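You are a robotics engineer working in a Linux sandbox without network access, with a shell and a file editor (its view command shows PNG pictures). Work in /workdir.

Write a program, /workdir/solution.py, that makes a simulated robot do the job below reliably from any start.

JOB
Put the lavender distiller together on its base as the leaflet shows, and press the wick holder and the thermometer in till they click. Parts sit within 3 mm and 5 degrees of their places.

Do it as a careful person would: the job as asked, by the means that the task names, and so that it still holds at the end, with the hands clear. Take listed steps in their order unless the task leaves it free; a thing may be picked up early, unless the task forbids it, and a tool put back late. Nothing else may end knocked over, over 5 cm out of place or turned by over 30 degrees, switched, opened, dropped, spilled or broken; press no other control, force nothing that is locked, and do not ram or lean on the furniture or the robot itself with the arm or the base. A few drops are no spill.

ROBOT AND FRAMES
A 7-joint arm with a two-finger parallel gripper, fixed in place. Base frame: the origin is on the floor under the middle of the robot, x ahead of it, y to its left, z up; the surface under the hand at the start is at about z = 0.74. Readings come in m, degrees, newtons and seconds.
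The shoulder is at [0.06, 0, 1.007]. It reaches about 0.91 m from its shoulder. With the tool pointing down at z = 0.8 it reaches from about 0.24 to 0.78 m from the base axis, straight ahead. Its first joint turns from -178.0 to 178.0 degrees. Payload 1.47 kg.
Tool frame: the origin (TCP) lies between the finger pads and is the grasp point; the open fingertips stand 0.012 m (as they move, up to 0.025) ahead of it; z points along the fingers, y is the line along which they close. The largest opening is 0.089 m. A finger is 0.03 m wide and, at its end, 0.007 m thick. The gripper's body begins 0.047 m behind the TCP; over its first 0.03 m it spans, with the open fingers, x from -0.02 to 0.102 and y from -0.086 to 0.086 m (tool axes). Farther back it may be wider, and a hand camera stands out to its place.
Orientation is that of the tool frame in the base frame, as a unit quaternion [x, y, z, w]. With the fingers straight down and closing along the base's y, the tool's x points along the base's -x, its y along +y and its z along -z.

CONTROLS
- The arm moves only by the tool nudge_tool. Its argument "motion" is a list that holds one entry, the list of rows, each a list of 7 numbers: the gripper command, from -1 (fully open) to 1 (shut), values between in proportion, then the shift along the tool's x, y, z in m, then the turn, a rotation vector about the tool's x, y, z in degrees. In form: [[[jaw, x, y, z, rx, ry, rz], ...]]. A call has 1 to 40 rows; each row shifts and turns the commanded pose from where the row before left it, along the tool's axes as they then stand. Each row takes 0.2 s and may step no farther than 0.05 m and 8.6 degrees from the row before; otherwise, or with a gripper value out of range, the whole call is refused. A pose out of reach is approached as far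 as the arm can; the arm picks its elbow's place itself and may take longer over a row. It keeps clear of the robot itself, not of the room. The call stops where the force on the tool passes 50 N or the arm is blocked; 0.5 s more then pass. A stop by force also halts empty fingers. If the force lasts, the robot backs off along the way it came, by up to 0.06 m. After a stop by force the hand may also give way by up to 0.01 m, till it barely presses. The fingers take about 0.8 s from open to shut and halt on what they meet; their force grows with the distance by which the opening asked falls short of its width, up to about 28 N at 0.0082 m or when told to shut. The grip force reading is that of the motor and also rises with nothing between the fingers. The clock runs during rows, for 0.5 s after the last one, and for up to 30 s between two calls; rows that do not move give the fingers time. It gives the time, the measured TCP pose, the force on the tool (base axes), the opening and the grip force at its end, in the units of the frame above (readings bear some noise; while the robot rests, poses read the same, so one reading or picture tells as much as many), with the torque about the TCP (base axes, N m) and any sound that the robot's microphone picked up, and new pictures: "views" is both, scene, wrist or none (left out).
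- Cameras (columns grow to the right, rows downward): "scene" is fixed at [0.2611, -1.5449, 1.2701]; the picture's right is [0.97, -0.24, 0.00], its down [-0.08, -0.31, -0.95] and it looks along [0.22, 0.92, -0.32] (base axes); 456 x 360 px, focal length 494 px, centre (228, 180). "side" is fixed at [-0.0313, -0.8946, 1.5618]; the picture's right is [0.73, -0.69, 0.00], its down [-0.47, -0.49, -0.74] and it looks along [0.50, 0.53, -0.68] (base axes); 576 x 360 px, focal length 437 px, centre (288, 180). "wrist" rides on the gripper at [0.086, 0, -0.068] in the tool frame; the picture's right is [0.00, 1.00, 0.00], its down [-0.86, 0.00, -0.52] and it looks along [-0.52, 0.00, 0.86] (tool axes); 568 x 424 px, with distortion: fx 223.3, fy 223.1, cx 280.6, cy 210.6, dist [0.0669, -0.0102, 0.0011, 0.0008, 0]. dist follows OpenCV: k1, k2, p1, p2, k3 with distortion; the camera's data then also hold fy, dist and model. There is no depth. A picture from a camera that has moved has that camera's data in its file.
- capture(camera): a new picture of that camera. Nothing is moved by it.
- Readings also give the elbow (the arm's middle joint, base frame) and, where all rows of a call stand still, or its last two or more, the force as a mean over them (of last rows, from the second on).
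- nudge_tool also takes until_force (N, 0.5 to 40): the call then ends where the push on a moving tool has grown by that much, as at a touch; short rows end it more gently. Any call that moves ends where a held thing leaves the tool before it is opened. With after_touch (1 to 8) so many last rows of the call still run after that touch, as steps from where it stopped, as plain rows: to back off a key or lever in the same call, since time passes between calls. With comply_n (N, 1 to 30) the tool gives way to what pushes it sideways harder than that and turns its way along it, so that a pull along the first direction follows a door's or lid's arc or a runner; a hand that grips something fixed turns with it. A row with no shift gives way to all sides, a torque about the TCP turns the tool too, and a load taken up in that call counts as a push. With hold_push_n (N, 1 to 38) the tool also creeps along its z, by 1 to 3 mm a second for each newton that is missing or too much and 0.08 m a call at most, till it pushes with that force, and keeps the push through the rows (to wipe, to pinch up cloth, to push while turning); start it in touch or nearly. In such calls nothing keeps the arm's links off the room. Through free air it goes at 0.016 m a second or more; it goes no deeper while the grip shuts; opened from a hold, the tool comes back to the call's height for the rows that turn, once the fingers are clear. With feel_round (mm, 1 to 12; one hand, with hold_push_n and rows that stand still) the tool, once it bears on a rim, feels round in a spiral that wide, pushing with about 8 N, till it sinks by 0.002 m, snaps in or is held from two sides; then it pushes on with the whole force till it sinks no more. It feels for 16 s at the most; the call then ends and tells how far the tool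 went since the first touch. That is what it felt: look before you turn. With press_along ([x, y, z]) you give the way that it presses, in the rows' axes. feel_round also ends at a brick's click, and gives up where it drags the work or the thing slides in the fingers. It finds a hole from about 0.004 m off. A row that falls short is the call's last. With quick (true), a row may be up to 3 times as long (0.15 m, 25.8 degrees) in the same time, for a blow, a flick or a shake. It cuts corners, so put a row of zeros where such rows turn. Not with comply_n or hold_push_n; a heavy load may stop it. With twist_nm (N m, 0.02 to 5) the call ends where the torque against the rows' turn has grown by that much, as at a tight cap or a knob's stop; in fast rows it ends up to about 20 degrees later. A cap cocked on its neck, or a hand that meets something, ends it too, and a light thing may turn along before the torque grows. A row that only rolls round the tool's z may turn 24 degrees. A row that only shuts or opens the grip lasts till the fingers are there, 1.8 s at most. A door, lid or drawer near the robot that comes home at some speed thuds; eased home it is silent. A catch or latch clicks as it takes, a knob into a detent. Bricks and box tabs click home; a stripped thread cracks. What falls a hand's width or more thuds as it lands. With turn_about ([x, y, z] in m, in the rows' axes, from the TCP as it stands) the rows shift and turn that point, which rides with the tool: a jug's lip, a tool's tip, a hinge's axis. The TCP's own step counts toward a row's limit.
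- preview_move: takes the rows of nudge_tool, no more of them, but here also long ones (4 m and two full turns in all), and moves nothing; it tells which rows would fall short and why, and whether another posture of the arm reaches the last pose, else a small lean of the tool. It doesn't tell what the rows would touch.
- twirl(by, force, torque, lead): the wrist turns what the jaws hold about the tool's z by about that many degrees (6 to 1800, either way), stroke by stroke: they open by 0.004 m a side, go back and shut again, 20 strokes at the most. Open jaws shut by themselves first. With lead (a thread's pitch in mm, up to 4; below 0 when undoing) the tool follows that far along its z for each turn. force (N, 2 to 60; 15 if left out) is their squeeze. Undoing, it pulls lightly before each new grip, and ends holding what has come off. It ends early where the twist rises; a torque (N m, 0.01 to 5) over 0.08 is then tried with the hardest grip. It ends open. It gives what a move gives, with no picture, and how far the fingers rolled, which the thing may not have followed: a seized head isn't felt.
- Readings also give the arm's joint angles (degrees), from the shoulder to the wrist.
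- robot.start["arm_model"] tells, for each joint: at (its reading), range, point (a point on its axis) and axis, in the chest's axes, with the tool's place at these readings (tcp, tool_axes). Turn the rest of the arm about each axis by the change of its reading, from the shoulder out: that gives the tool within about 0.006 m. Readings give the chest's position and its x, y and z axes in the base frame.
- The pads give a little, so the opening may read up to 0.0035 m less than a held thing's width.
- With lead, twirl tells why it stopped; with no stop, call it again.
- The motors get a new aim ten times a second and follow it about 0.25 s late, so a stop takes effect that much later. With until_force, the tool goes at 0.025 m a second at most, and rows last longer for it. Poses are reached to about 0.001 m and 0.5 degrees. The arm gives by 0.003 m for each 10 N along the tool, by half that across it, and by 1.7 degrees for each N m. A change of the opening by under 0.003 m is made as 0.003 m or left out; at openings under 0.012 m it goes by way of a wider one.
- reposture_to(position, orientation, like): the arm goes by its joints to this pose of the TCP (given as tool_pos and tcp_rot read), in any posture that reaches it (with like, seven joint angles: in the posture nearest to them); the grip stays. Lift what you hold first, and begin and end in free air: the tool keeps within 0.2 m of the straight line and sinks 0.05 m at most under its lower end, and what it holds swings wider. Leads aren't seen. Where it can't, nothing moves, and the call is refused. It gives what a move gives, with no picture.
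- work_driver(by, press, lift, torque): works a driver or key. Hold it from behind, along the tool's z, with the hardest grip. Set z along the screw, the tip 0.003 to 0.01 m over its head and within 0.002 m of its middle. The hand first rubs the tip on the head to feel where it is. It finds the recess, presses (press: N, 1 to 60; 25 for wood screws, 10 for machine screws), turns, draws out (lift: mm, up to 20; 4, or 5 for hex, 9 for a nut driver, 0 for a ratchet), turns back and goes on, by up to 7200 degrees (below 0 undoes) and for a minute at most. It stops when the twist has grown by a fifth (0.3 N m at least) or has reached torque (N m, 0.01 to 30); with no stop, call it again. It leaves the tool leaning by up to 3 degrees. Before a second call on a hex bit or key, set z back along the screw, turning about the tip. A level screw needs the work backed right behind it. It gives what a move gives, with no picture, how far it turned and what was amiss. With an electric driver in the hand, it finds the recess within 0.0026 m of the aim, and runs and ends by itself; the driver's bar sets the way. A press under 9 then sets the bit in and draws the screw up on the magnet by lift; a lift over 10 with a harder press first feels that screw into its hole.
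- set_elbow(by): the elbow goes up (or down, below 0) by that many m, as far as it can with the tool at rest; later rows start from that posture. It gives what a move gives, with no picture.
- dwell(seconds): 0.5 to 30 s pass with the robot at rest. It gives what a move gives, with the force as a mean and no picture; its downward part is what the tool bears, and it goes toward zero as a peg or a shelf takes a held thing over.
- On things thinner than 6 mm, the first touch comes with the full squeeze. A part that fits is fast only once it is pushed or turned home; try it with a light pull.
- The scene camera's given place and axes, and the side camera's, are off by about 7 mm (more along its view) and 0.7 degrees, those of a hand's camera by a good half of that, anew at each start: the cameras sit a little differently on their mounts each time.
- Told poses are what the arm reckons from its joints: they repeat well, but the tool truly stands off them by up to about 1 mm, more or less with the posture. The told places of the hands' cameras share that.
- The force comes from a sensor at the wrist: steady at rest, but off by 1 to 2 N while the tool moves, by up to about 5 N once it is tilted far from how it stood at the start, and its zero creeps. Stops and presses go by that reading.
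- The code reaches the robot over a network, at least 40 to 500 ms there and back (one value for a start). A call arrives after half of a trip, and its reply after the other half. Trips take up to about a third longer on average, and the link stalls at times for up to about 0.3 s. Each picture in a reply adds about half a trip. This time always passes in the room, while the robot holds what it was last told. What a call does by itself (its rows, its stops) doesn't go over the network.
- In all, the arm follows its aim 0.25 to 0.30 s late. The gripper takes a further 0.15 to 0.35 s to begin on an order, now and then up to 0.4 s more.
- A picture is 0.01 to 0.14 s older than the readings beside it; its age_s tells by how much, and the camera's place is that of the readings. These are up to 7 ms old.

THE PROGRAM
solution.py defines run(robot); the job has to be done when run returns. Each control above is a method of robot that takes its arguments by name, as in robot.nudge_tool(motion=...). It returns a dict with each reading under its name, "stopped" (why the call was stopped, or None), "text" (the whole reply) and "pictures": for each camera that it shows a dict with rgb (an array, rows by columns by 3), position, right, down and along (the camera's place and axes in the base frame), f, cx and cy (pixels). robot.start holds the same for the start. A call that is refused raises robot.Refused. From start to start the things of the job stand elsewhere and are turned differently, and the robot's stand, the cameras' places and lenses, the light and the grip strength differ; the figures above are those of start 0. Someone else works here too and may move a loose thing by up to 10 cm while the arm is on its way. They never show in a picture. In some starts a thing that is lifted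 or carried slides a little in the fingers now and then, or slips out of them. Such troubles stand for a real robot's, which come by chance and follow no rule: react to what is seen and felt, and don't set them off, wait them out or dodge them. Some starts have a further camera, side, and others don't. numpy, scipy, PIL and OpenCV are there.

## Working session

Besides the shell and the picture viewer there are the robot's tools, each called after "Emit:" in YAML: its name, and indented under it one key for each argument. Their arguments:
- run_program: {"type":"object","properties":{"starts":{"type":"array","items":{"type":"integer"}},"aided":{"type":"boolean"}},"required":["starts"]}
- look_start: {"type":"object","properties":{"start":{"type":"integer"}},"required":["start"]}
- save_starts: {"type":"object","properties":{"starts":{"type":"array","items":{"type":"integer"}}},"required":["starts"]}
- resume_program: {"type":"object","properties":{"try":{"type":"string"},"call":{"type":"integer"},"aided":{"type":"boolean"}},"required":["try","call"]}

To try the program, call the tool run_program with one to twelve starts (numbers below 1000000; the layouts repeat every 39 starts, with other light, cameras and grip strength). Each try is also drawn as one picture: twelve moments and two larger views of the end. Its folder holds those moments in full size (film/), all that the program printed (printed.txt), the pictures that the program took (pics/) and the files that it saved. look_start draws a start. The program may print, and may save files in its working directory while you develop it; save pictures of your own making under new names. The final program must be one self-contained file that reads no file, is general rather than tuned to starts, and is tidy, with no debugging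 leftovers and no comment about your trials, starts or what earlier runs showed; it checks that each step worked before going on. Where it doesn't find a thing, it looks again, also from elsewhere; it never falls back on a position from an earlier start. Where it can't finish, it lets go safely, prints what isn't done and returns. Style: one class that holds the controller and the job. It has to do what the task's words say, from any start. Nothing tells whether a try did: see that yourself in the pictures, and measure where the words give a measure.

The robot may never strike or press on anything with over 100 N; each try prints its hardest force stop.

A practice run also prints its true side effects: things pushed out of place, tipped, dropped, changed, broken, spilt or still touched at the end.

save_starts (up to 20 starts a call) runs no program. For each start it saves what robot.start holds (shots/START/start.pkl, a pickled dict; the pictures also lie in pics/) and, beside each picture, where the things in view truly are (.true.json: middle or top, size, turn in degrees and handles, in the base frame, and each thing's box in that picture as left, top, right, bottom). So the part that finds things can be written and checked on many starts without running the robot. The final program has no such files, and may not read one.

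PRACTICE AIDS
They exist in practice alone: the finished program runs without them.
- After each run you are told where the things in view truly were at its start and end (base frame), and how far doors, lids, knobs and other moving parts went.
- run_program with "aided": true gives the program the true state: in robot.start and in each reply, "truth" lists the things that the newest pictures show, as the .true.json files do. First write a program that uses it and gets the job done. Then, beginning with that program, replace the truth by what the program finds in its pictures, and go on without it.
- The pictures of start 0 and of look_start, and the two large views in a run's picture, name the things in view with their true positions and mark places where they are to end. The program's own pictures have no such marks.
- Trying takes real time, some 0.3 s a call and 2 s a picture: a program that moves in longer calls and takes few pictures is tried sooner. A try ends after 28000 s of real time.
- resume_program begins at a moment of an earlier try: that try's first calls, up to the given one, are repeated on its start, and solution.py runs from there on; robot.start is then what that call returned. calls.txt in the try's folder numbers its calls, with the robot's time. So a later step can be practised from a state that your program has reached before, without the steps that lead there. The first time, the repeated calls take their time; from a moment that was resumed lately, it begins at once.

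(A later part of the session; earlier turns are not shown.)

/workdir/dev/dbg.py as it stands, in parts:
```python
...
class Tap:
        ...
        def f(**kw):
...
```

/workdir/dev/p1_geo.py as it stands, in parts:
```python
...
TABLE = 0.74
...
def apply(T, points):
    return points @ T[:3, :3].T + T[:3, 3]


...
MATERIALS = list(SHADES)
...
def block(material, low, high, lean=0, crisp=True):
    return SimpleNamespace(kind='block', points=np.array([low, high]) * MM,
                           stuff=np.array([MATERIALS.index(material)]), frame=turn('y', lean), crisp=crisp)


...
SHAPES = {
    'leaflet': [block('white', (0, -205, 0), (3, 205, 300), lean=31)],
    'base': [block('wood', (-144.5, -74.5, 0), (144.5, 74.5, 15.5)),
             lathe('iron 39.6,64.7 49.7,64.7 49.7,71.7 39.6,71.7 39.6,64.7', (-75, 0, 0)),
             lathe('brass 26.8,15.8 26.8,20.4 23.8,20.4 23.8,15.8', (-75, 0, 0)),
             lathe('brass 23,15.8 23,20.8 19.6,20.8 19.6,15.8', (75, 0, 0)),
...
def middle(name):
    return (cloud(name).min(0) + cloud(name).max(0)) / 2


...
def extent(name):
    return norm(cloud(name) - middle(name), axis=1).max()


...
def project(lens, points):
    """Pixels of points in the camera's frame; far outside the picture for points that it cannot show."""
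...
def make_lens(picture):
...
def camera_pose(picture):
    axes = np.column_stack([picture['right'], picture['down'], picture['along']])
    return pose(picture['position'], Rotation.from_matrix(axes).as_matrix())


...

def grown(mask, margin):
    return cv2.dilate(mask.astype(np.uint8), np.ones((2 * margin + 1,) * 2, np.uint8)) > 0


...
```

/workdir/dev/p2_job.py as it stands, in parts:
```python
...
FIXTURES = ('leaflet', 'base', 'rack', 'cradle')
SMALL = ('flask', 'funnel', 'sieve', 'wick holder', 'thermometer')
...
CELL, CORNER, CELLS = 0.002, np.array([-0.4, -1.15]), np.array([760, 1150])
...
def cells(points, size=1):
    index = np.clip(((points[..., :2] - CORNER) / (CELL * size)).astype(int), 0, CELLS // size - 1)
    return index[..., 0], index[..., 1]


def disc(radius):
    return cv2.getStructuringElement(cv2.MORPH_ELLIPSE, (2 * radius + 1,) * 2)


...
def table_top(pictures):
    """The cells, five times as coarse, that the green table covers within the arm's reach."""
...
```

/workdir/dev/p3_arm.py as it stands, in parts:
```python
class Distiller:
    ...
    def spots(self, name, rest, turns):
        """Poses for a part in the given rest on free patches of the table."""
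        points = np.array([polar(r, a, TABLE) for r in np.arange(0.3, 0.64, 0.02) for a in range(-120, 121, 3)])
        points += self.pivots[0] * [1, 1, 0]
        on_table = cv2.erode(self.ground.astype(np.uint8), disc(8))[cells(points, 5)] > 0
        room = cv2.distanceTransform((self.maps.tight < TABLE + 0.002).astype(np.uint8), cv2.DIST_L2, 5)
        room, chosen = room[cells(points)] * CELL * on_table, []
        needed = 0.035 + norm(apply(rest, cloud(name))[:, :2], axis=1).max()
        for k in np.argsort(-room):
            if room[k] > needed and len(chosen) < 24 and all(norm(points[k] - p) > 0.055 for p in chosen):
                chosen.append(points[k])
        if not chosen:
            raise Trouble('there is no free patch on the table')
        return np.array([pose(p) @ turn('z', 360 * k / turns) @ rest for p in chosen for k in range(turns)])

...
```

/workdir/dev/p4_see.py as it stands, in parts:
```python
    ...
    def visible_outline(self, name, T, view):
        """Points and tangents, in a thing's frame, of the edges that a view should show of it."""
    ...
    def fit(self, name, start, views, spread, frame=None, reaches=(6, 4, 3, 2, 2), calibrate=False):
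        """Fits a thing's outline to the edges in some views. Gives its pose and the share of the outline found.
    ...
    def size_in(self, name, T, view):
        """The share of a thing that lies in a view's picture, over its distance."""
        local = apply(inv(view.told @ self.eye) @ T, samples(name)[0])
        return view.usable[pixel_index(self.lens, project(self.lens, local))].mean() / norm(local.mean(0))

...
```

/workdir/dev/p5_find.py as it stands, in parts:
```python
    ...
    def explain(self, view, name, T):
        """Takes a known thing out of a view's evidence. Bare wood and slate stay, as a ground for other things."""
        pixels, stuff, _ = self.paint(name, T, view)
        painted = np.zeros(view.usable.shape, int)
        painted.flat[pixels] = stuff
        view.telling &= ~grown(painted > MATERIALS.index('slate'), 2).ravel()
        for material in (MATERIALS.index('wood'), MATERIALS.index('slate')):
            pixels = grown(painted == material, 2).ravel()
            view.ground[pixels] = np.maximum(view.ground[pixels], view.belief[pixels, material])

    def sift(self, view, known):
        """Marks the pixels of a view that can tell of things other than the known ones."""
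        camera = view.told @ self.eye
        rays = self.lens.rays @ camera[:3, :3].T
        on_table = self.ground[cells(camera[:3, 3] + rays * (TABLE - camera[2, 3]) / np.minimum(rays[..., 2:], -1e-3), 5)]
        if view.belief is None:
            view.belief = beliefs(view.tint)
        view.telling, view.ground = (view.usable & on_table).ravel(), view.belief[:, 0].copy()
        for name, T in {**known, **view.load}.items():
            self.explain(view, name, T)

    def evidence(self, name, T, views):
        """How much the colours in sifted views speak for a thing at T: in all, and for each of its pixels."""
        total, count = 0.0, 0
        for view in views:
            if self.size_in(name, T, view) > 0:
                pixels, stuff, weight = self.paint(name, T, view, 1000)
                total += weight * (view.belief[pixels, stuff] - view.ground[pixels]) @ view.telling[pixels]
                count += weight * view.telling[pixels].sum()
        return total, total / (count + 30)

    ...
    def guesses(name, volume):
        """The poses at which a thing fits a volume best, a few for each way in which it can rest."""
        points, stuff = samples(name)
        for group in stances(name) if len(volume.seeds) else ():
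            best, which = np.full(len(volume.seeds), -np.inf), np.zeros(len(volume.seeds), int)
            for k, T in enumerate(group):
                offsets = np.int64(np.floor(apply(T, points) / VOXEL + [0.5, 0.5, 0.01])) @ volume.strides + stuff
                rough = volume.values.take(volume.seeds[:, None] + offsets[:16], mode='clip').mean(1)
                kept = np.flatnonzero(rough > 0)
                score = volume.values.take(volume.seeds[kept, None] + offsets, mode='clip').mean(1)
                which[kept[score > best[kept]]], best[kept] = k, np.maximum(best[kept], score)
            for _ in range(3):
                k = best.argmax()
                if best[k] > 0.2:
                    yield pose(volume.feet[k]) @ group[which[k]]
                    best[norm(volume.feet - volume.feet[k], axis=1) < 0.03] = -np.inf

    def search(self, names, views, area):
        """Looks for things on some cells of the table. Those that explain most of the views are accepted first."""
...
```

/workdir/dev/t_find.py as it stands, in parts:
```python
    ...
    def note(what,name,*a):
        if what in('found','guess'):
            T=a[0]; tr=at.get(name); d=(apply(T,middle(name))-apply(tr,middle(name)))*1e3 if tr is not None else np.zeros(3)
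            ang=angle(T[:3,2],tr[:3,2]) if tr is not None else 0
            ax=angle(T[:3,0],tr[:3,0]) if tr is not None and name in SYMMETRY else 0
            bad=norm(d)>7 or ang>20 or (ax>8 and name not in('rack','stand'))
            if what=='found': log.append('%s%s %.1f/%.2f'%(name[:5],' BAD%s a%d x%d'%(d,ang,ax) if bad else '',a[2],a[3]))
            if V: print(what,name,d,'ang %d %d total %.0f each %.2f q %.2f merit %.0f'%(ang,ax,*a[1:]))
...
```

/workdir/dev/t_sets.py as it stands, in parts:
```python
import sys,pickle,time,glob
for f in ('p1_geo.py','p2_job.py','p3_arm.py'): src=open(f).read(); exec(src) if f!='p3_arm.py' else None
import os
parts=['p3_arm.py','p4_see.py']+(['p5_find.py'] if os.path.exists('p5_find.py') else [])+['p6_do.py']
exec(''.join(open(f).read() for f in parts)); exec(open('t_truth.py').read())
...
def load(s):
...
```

```bash
cd /workdir/dev; export OMP_NUM_THREADS=1; python3 t_find.py 19 -v | grep -E "cradle|rack|therm|wick|leaf" | head -40
```

```text
guess rack [-0.9  1.  -0.3] ang 0 179 total 39379 each 2.87 q 0.48 merit 28937
guess leaflet [0. 0. 0.] ang 0 0 total 37258 each 2.52 q 0.22 merit 17331
guess leaflet [0. 0. 0.] ang 0 0 total 36588 each 2.17 q 0.22 merit 17279
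guess leaflet [0. 0. 0.] ang 0 0 total 36285 each 2.09 q 0.41 merit 24061
guess rack [ 21.8 -21.8  -0.3] ang 0 179 total 31677 each 2.20 q 0.41 merit 21064
guess rack [-0.9  1.  -0.3] ang 0 179 total 39379 each 2.87 q 0.48 merit 28937
found rack [-0.9  1.  -0.3] ang 0 179 total 39379 each 2.87 q 0.48 merit 28937
guess leaflet [0. 0. 0.] ang 0 0 total 36285 each 2.09 q 0.41 merit 24061
found leaflet [0. 0. 0.] ang 0 0 total 36285 each 2.09 q 0.41 merit 24061
guess thermometer [376.1 258.5 -29.7] ang 89 0 total 1441 each 2.66 q 0.10 merit 433
guess thermometer [390.4 231.8 -29.6] ang 90 0 total 1306 each 2.94 q 0.17 merit 470
guess thermometer [365.4 254.9 -29.5] ang 90 0 total 1161 each 2.43 q 0.28 merit 527
guess thermometer [342.  244.8   0. ] ang 0 0 total 1118 each 2.73 q 0.38 merit 706
guess thermometer [387.5 228.7 -29.6] ang 89 0 total 1070 each 2.82 q 0.20 merit 407
guess thermometer [354.  249.9 -10. ] ang 179 0 total 922 each 2.14 q 0.33 merit 456
guess thermometer [342.  244.8   0. ] ang 0 0 total 1118 each 2.73 q 0.38 merit 706
found thermometer [342.  244.8   0. ] ang 0 0 total 1118 each 2.73 q 0.38 merit 706
guess wick holder [282.9 405.2   2.6] ang 89 0 total 23 each 0.54 q 0.14 merit 9
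guess wick holder [284.1 406.3  -0. ] ang 134 0 total 67 each 1.11 q 0.22 merit 32
guess wick holder [284.2 409.   -0. ] ang 33 0 total 94 each 1.32 q 0.22 merit 44
guess wick holder [284.3 407.8   1.6] ang 124 0 total 64 each 1.11 q 0.25 merit 32
guess wick holder [284.3 406.9   0.5] ang 120 0 total 67 each 1.12 q 0.26 merit 35
guess wick holder [282.5 405.7   2.5] ang 90 0 total 18 each 0.47 q 0.21 merit 8
guess wick holder [286.2 405.6   1.6] ang 51 0 total 52 each 0.90 q 0.19 merit 23
guess wick holder [280.6 407.7   0.4] ang 92 0 total 95 each 1.41 q 0.17 merit 40
guess wick holder [284.2 409.   -0. ] ang 33 0 total 94 each 1.32 q 0.22 merit 44
found wick holder [284.2 409.   -0. ] ang 33 0 total 94 each 1.32 q 0.22 merit 44
19 [ 0.2  6.6 17.9 22.1] MISSING ['cradle'] base 3.1/0.70; rack 2.9/0.48; leafl 2.1/0.41; pot 3.1/0.63; bucke 2.9/0.59; colum 2.7/0.60; lid 3.2/0.77; worm 3.0/0.66; stand 2.2/0.86; burne 3.3/0.64; swan  2.7/0.71; baske 2.5/0.54; helme 3.1/0.74; sieve 2.3/0.63; flask 2.0/0.54; funne 2.4/0.63; therm BAD[342.  244.8   0. ] a0 x0 2.7/0.38; wick  BAD[284.2 409.   -0. ] a33 x0 1.3/0.22
```

```bash
cd /workdir/dev; export OMP_NUM_THREADS=1; cat > t_over.py <<'E'
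exec(open('t_sets.py').read())
def overlay(D,v,rgb,names=None,z=1):
    im=cv2.resize(rgb[...,::-1].copy(),None,fx=z,fy=z,interpolation=cv2.INTER_CUBIC)
    for n,T in {**D.at,**v.load}.items():
        if names and n not in names: continue
        p,_=D.visible_outline(n,T,v)
        for u in project(D.lens,apply(inv(v.told@D.eye)@T,p)): cv2.circle(im,tuple(((u+.5)*z-.5).round().astype(int).tolist()),0,(255,0,255),-1)
    return im
if __name__=='__main__':
    ims=[]
    for a in sys.argv[1:]:
        s,k=map(int,a.split(':')); D,views,at=load(s); D.at,D.eye,D.ground=pickle.load(open(f'/tmp/found{s}.pkl','rb'))
        ims.append(overlay(D,views[k],views[k].rgb,z=1.5))
    cv2.imwrite('/tmp/o.png',np.vstack([np.hstack(ims[i:i+2]) for i in range(0,len(ims),2)]))
E
python3 t_over.py 19:7 19:8
```

```text
(no output)
```

View /tmp/o.png

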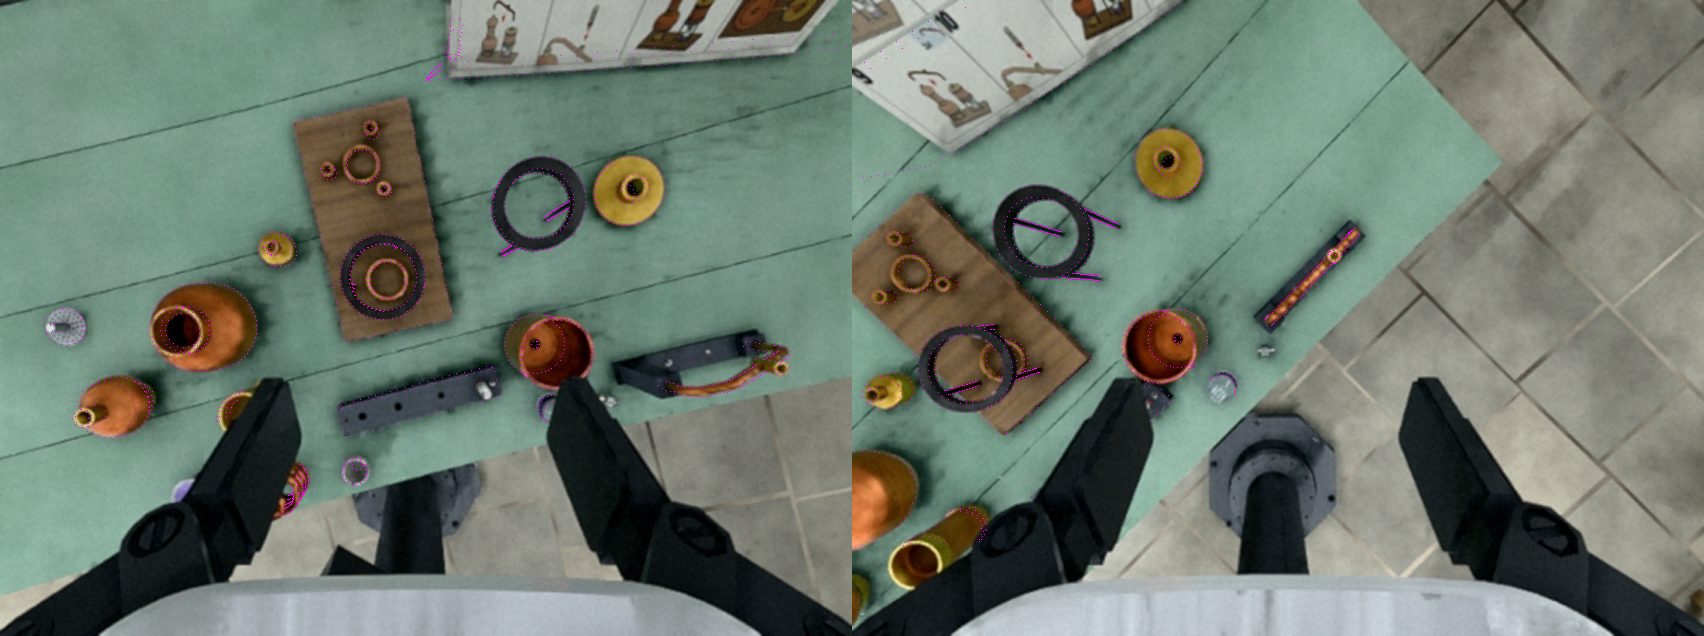

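```bash
cd /workdir/dev; export OMP_NUM_THREADS=1; cat > t_leaf.py <<'E'
exec(open('t_sets.py').read())
for s in (19,4,12):
    D,views,at=load(s); D.ground=table_top([v.picture for v in views]); D.search(('base','leaflet'),views,D.ground)
    D.at['base']=D.fit('base',D.at['base'],views,(6,6,1,.05,.05,3),calibrate=True)[0]
    T0=D.at['leaflet']; res=[]
    for w in (205,210,215):
        for lean in (15,20,25,30,35):
            SHAPES['leaflet']=[block('white',(0,-w,0),(3,w,300),lean=lean)]
            T,q=D.fit('leaflet',T0,views,(10,10,.1,.01,.01,3),reaches=(10,8,6,4,3,2)); res.append((round(float(q),2),w,lean))
    print(s,sorted(res)[::-1][:5]); SHAPES['leaflet']=[block('white',(0,-205,0),(3,205,300),lean=31)]
E
python3 t_leaf.py
```

```text
19 [(0.53, 205, 15), (0.52, 215, 15), (0.52, 210, 15), (0.52, 205, 20), (0.5, 210, 20)]
4 [(0.76, 210, 25), (0.71, 210, 30), (0.71, 210, 20), (0.7, 215, 30), (0.68, 215, 35)]
12 [(0.69, 215, 15), (0.65, 205, 15), (0.64, 215, 20), (0.64, 210, 20), (0.63, 205, 20)]
```

```bash
cd /workdir/dev; export OMP_NUM_THREADS=1; python3 - <<'E'
import pickle,cv2,numpy as np
ims=[]
for s in (0,19):
    d=pickle.load(open(f'../shots/{s}/start.pkl','rb'))
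    for c in ('side','scene'):
        im=d['pictures'][c]['rgb'][...,::-1]; ims.append(cv2.copyMakeBorder(cv2.resize(im,None,fx=1.5,fy=1.5),0,0,0,864-int(im.shape[1]*1.5),0))
cv2.imwrite('/tmp/o.png',np.vstack([np.hstack(ims[:2]),np.hstack(ims[2:])]))
E
```

```text
(no output)
```

View /tmp/o.png

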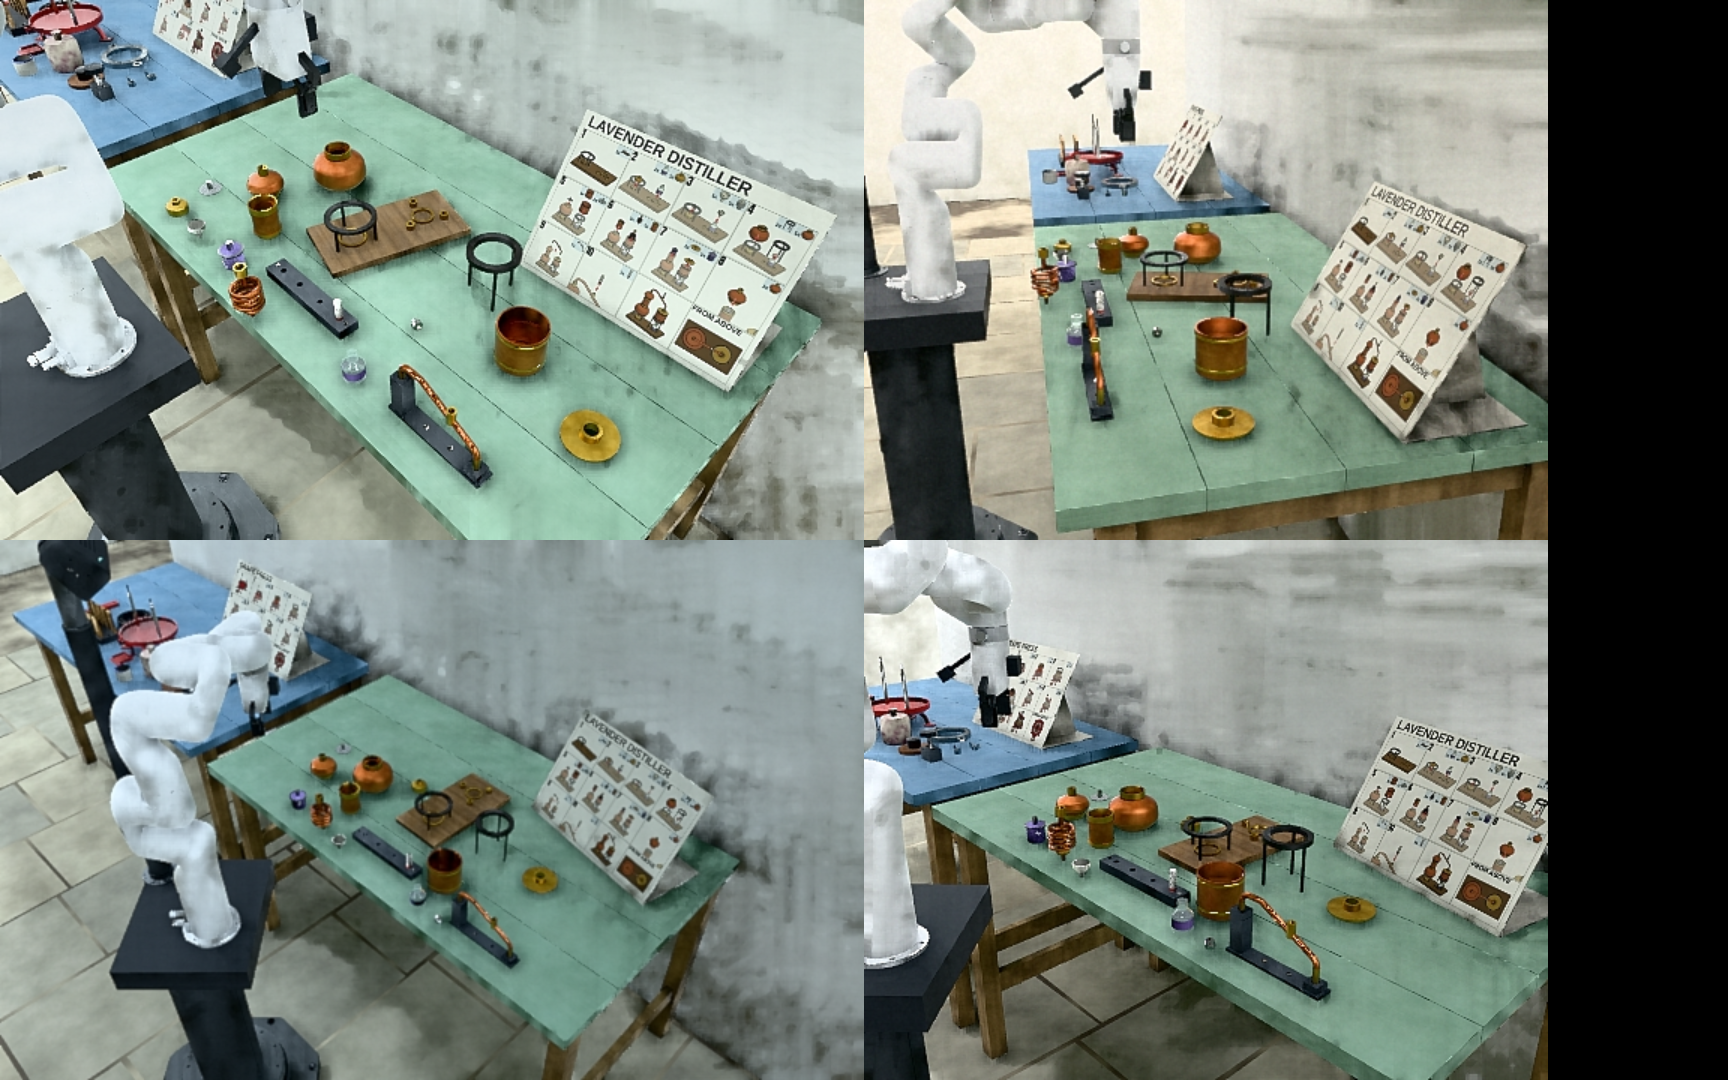

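```bash
cd /workdir/dev; export OMP_NUM_THREADS=1; python3 - <<'E'
import pickle,numpy as np
d=pickle.load(open('../shots/0/start.pkl','rb'))['pictures']
def ray(c,u,v):
    p=d[c]; r=np.array(p['along'])+((u+.5)/1.5-.5-p['cx'])/p['f']*np.array(p['right'])+((v+.5)/1.5-.5-p['cy'])/p['f']*np.array(p['down']); return np.array(p['position']),r/np.linalg.norm(r)
P=[]
for a,b in (((587,109),(509,180)),((836,215),(662,241)),((522,272),(427,326)),((729,391),(539,440))):
    A=0;B=0
    for o,r in (ray('side',*a),ray('scene',*b)): M=np.eye(3)-np.outer(r,r);A=A+M;B=B+M@o
    P.append(np.linalg.solve(A,B))
P=np.array(P);print(P.round(3));print(np.linalg.norm(P[0]-P[1]),np.linalg.norm(P[2]-P[3]),np.linalg.norm(P[0]-P[2]),np.linalg.norm(P[1]-P[3]))
for e in (P[0]-P[2],P[1]-P[3]): print(np.degrees(np.arccos(e[2]/np.linalg.norm(e))))
E
```

```text
[[ 0.867 -0.333  0.996]
 [ 0.876 -0.755  1.   ]
 [ 0.709 -0.357  0.733]
 [ 0.727 -0.76   0.735]]
0.421675737043796 0.4028098855213012 0.308146315873056 0.30398629762985824
31.326953600656605
29.293863592562552
```

```bash
cd /workdir/dev; export OMP_NUM_THREADS=1; python3 - <<'E'
s=open('p1_geo.py').read()
s=s.replace("block('white', (0, -205, 0), (3, 205, 300), lean=31)","block('white', (0, -211, 0), (3, 211, 305), lean=30)")
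open('p1_geo.py','w').write(s)
s=open('p5_find.py').read()
s=s.replace("grown(painted > MATERIALS.index('slate'), 2)","grown(painted > MATERIALS.index('slate'), 8 if name == 'leaflet' else 2)")
s=s.replace("axis=1) < 0.03] = -np.inf","axis=1) < max(0.03, 0.8 * extent(name))] = -np.inf")
s=s.replace('''        for view in views:
            self.sift(view, self.at)
''','''        names = [name for name in names if name not in self.at]
        if not names:
            return
        for view in views:
            self.sift(view, self.at)
''')
s+='''        if any(name in self.at for name in names):
            self.search(names, views, area)
'''
open('p5_find.py','w').write(s)
E
(python3 t_find.py 1 4 8 12 > /tmp/a.txt 2>&1 &); python3 t_find.py 16 19 22 38; sleep 5; cat /tmp/a.txt
```

```text
16 [ 0.3  6.9 18.2 22. ] MISSING [] base 3.0/0.81; leafl 2.6/0.33; rack 1.7/0.78; cradl 2.0/0.67; pot 2.9/0.78; bucke 2.8/0.68; helme 3.1/0.80; lid 3.4/0.85; stand 2.8/0.89; baske 2.5/0.64; colum 2.6/0.70; worm 3.1/0.71; swan  2.4/0.80; burne 3.3/0.81; sieve 2.5/0.73; flask 2.3/0.76; funne 2.2/0.77; therm BAD[333.8 -98.2   0. ] a0 x0 2.8/0.28; wick  BAD[  85.8 -230.8    0.4] a153 x0 2.7/0.23
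19 [ 0.2  6.6 20.3 23.6] MISSING [] base 3.1/0.70; leafl 2.4/0.70; rack 2.9/0.48; cradl 2.3/0.59; pot 3.1/0.63; bucke 2.9/0.59; colum 2.7/0.60; lid 3.2/0.77; worm 3.0/0.66; stand 2.2/0.86; burne 3.3/0.64; swan  2.5/0.73; baske 2.5/0.54; helme 3.1/0.74; sieve 2.3/0.63; flask 2.0/0.54; funne 2.4/0.63; therm 2.5/0.82; wick  BAD[266.5 395.9   0.5] a28 x0 2.3/0.24
22 [ 0.3  9.4 23.1 27.6] MISSING ['leaflet'] base 3.2/0.76; rack 2.8/0.68; cradl 2.4/0.70; pot 3.0/0.75; helme 3.1/0.77; bucke 2.7/0.61; stand 2.4/0.87; colum 2.6/0.62; lid 3.3/0.81; worm 2.7/0.70; swan  2.4/0.78; baske 2.6/0.67; burne 3.3/0.66; flask 2.4/0.85; sieve 2.5/0.55; funne 2.7/0.60; therm BAD[ 384.1 -107.6  -29.7] a91 x0 2.3/0.44; wick  BAD[ 429.7 -601.2    0.5] a105 x0 2.3/0.35
38 [ 0.3  8.4 23.3 27.1] MISSING [] base BAD[ 6.8  1.7 -1.6] a0 x0 2.9/0.65; leafl 2.4/0.27; rack 2.7/0.50; cradl BAD[ 6.7 -2.5 -0.4] a0 x0 2.2/0.47; pot 3.1/0.63; bucke 2.7/0.58; lid 3.4/0.75; worm 2.7/0.67; stand 2.2/0.84; colum 2.5/0.55; baske 2.4/0.55; swan  2.4/0.71; helme 3.1/0.64; burne 3.2/0.62; sieve 2.3/0.68; flask 2.2/0.58; funne 2.0/0.60; therm 2.1/0.71; wick  BAD[760.8 -17.    0. ] a70 x0 1.9/0.20
1 [ 0.3  8.1 22.9 26.7] MISSING [] base BAD[ 5.6 -5.2 -0.5] a0 x0 2.7/0.61; leafl 2.5/0.28; rack BAD[ 6.6 -5.7  0.1] a0 x179 2.5/0.52; cradl BAD[ 3.7 -7.1  0.1] a0 x0 1.8/0.48; bucke 2.7/0.61; pot 2.9/0.63; lid 3.4/0.79; worm 2.8/0.66; colum 2.6/0.65; stand 2.5/0.83; swan  2.4/0.74; baske 2.5/0.66; helme 2.9/0.67; burne 3.1/0.65; funne 2.3/0.71; flask 2.3/0.70; sieve 2.1/0.45; therm 2.0/0.68; wick  BAD[-271.7  -66.9    2.5] a89 x0 1.6/0.15
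4 [ 0.3  8.1 21.7 25.6] MISSING [] base 3.0/0.65; leafl 2.7/0.59; rack 3.0/0.52; cradl 2.5/0.59; pot 3.0/0.71; bucke 2.9/0.55; lid 3.4/0.82; worm 3.1/0.69; colum 2.8/0.58; stand 2.5/0.88; swan  2.5/0.73; burne 3.1/0.70; baske 2.6/0.58; helme 3.1/0.69; funne 2.4/0.67; sieve 2.5/0.68; flask 2.5/0.68; therm 2.4/0.87; wick  BAD[ 762.4 -658.5    1.6] a48 x0 2.4/0.16
8 [ 0.3  8.5 25.8 29.7] MISSING [] base 3.2/0.69; leafl 2.7/0.47; cradl 2.6/0.59; rack 2.2/0.53; pot 3.0/0.63; bucke 2.9/0.46; lid 3.4/0.74; colum 2.7/0.51; worm 3.1/0.58; swan  2.3/0.68; stand 1.9/0.85; burne 3.3/0.64; baske 2.8/0.48; helme 3.1/0.61; sieve 2.5/0.34; flask 2.5/0.44; funne 2.6/0.50; therm BAD[282.1 373.3 -29.7] a90 x0 2.3/0.24; wick  BAD[-381.   489.5    1.6] a67 x0 1.9/0.22
```

```bash
cd /workdir/dev; export OMP_NUM_THREADS=1; python3 - <<'E'
s=open('p5_find.py').read()
s=s.replace('''    def sift(self, view, known):
        """Marks the pixels of a view that can tell of things other than the known ones."""''','''    def sift(self, view, known, size):
        """Marks the pixels of a view that can tell of things up to a size, other than the known ones."""''')
s=s.replace('''            self.explain(view, name, T)

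    def evidence''','''            self.explain(view, name, T)
        radius = 1.2 * size * self.lens.f[0] / (camera[2, 3] - TABLE)
        cores = clearance(view.ground.reshape(on_table.shape) > -1) > radius
        view.telling &= (clearance(cores) > radius + 3).ravel()

    def evidence''')
s=s.replace("self.sift(view, self.at)","self.sift(view, self.at, max(map(extent, names)))")
open('p5_find.py','w').write(s)
s=open('p1_geo.py').read()
s=s.replace('''def grown(mask, margin):''','''def clearance(mask):
    """The distance of each pixel from the nearest one of the mask."""
    return cv2.distanceTransform(np.uint8(~mask), cv2.DIST_L2, 5)


def grown(mask, margin):''')
open('p1_geo.py','w').write(s)
s=open('p3_arm.py').read()
s=s.replace("""        room = cv2.distanceTransform((self.maps.tight < TABLE + 0.002).astype(np.uint8), cv2.DIST_L2, 5)
        room, chosen = room[cells(points)] * CELL * on_table, []
""","""        room, chosen = clearance(self.maps.tight > TABLE + 0.002)[cells(points)] * CELL * on_table, []
""").replace("on_table = cv2.erode(self.ground.astype(np.uint8), disc(8))[cells(points, 5)] > 0","on_table = clearance(~self.ground)[cells(points, 5)] > 8")
open('p3_arm.py','w').write(s)
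s=open('t_find.py').read()
s=s.replace("bad=norm(d)>7 or","bad=norm(d)>(12 if name in FIXTURES else 7) or").replace("if what=='found': log","if what=='found' and (bad or name in SMALL+('leaflet',)): log").replace("'%s%s %.1f/%.2f'%(","'%s%s %.0f/%.1f/%.2f'%(").replace("else '',a[2],a[3])","else '',a[1],a[2],a[3])")
open('t_find.py','w').write(s)
E
(python3 t_find.py 1 4 8 12 > /tmp/a.txt 2>&1 &); python3 t_find.py 16 19 22 38; sleep 8; cat /tmp/a.txt
```

```text
16 [ 0.3  7.1 16.4 18.8] MISSING [] leafl 62832/2.6/0.33; sieve 5837/2.5/0.73; flask 3340/2.3/0.76; funne 2338/2.2/0.77; therm 1274/2.3/0.89; wick  BAD[-0.5  0.4  1.4] a52 x0 1201/1.2/0.58
19 [ 0.3  6.8 20.6 26.4] MISSING [] leafl 46721/2.4/0.70; sieve 7257/2.3/0.63; flask 4738/2.3/0.53; funne 4042/2.4/0.63; therm 1468/2.5/0.82; wick  BAD[ 1.  -1.   0.3] a152 x0 385/0.7/0.47
22 [ 0.3 10.2 21.4 25.8] MISSING ['leaflet'] flask 6448/2.4/0.85; sieve 4813/2.5/0.55; funne 4297/2.7/0.60; therm 1452/2.1/0.83; wick  BAD[-2.2  0.9  0.5] a153 x0 436/1.3/0.49
38 [ 0.2  9.  24.2 30.2] MISSING [] leafl 115295/2.4/0.27; sieve 4936/2.4/0.68; flask 4872/2.2/0.58; funne 2896/2.0/0.60; therm 1371/2.1/0.71; wick  BAD[2.7 1.1 1.3] a130 x0 366/0.9/0.35
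1 [ 0.3  8.6 22.9 28.1] MISSING ['wick holder'] leafl 76091/2.5/0.29; funne 5339/2.3/0.71; flask 5331/2.3/0.70; sieve 3819/2.1/0.45; therm 1273/2.0/0.68
4 [ 0.3  8.7 23.3 27.2] MISSING [] leafl 110798/2.5/0.45; funne 6972/2.4/0.67; sieve 6799/2.5/0.68; flask 3933/2.6/0.68; therm 1677/2.4/0.87; wick  BAD[-0.4  2.1  1.4] a116 x0 652/1.1/0.41
8 [ 0.3  7.8 22.9 26.1] MISSING [] leafl 87922/2.9/0.64; sieve 6030/2.5/0.34; flask 5096/2.5/0.44; funne 3938/2.6/0.50; therm 1210/2.3/0.72; wick  BAD[-0.9 -2.7  1.5] a130 x0 1120/1.0/0.37
12 [ 0.2  6.6 19.7 24.9] MISSING [] leafl 60496/2.6/0.61; sieve 9802/2.5/0.75; funne 3569/2.5/0.68; flask 2839/2.3/0.72; therm 1688/2.5/0.86; wick  BAD[-1.4  0.4  2.5] a89 x0 621/1.2/0.52
```

```bash
cd /workdir/dev; export OMP_NUM_THREADS=1; cat > t_w.py <<'E'
exec(open('t_sets.py').read())
rows=[]
def crop(rgb,lens,cam,p,R):
    l=apply(inv(cam),p); u=project(lens,l); r=R*lens.f[0]/l[2]; z=80/r
    return cv2.warpAffine(rgb[...,::-1].copy(),np.array([[z,0,80-z*u[0]],[0,z,80-z*u[1]]]),(160,160),flags=cv2.INTER_CUBIC)
for s in (1,19,38):
    D,views,at=load(s); D.eye=pickle.load(open(f'/tmp/found{s}.pkl','rb'))[1]; T=at['wick holder']
    vs=sorted(views,key=lambda v:-D.size_in('wick holder',T,v))[:5]
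    rows+=[crop(v.rgb,D.lens,v.told@D.eye,apply(T,middle('wick holder')),.025) for v in vs]
for f in ('006_start0','007_start39'):
  for x in pickle.load(open(f'../runs/{f}/shots.pkl','rb')):
    if 'wick' in x['name']:
        t=[t for t in x['truth'] if t['name']=='wick holder']
        if t: rows.append(crop(x['pic']['rgb'],make_lens(x['pic']),camera_pose(x['pic']),np.array(t[0]['centre']),.025))
st,log=pickle.load(open('../runs/011_start0/log.pkl','rb'))
for n,kw,r in log:
    if n=='capture':
        t=[t for t in r['truth'] if t['name']=='wick holder']; p=r['pictures']['wrist']
        if t and norm(np.array(t[0]['centre'])-p['position'])<.26 and len(rows)<30: rows.append(crop(p['rgb'],make_lens(p),camera_pose(p),np.array(t[0]['centre']),.025))
rows+=[rows[0]*0]*(-len(rows)%10)
cv2.imwrite('/tmp/o.png',np.vstack([np.hstack(rows[i:i+10]) for i in range(0,len(rows),10)]))
E
python3 t_w.py
```

```text
(no output)
```

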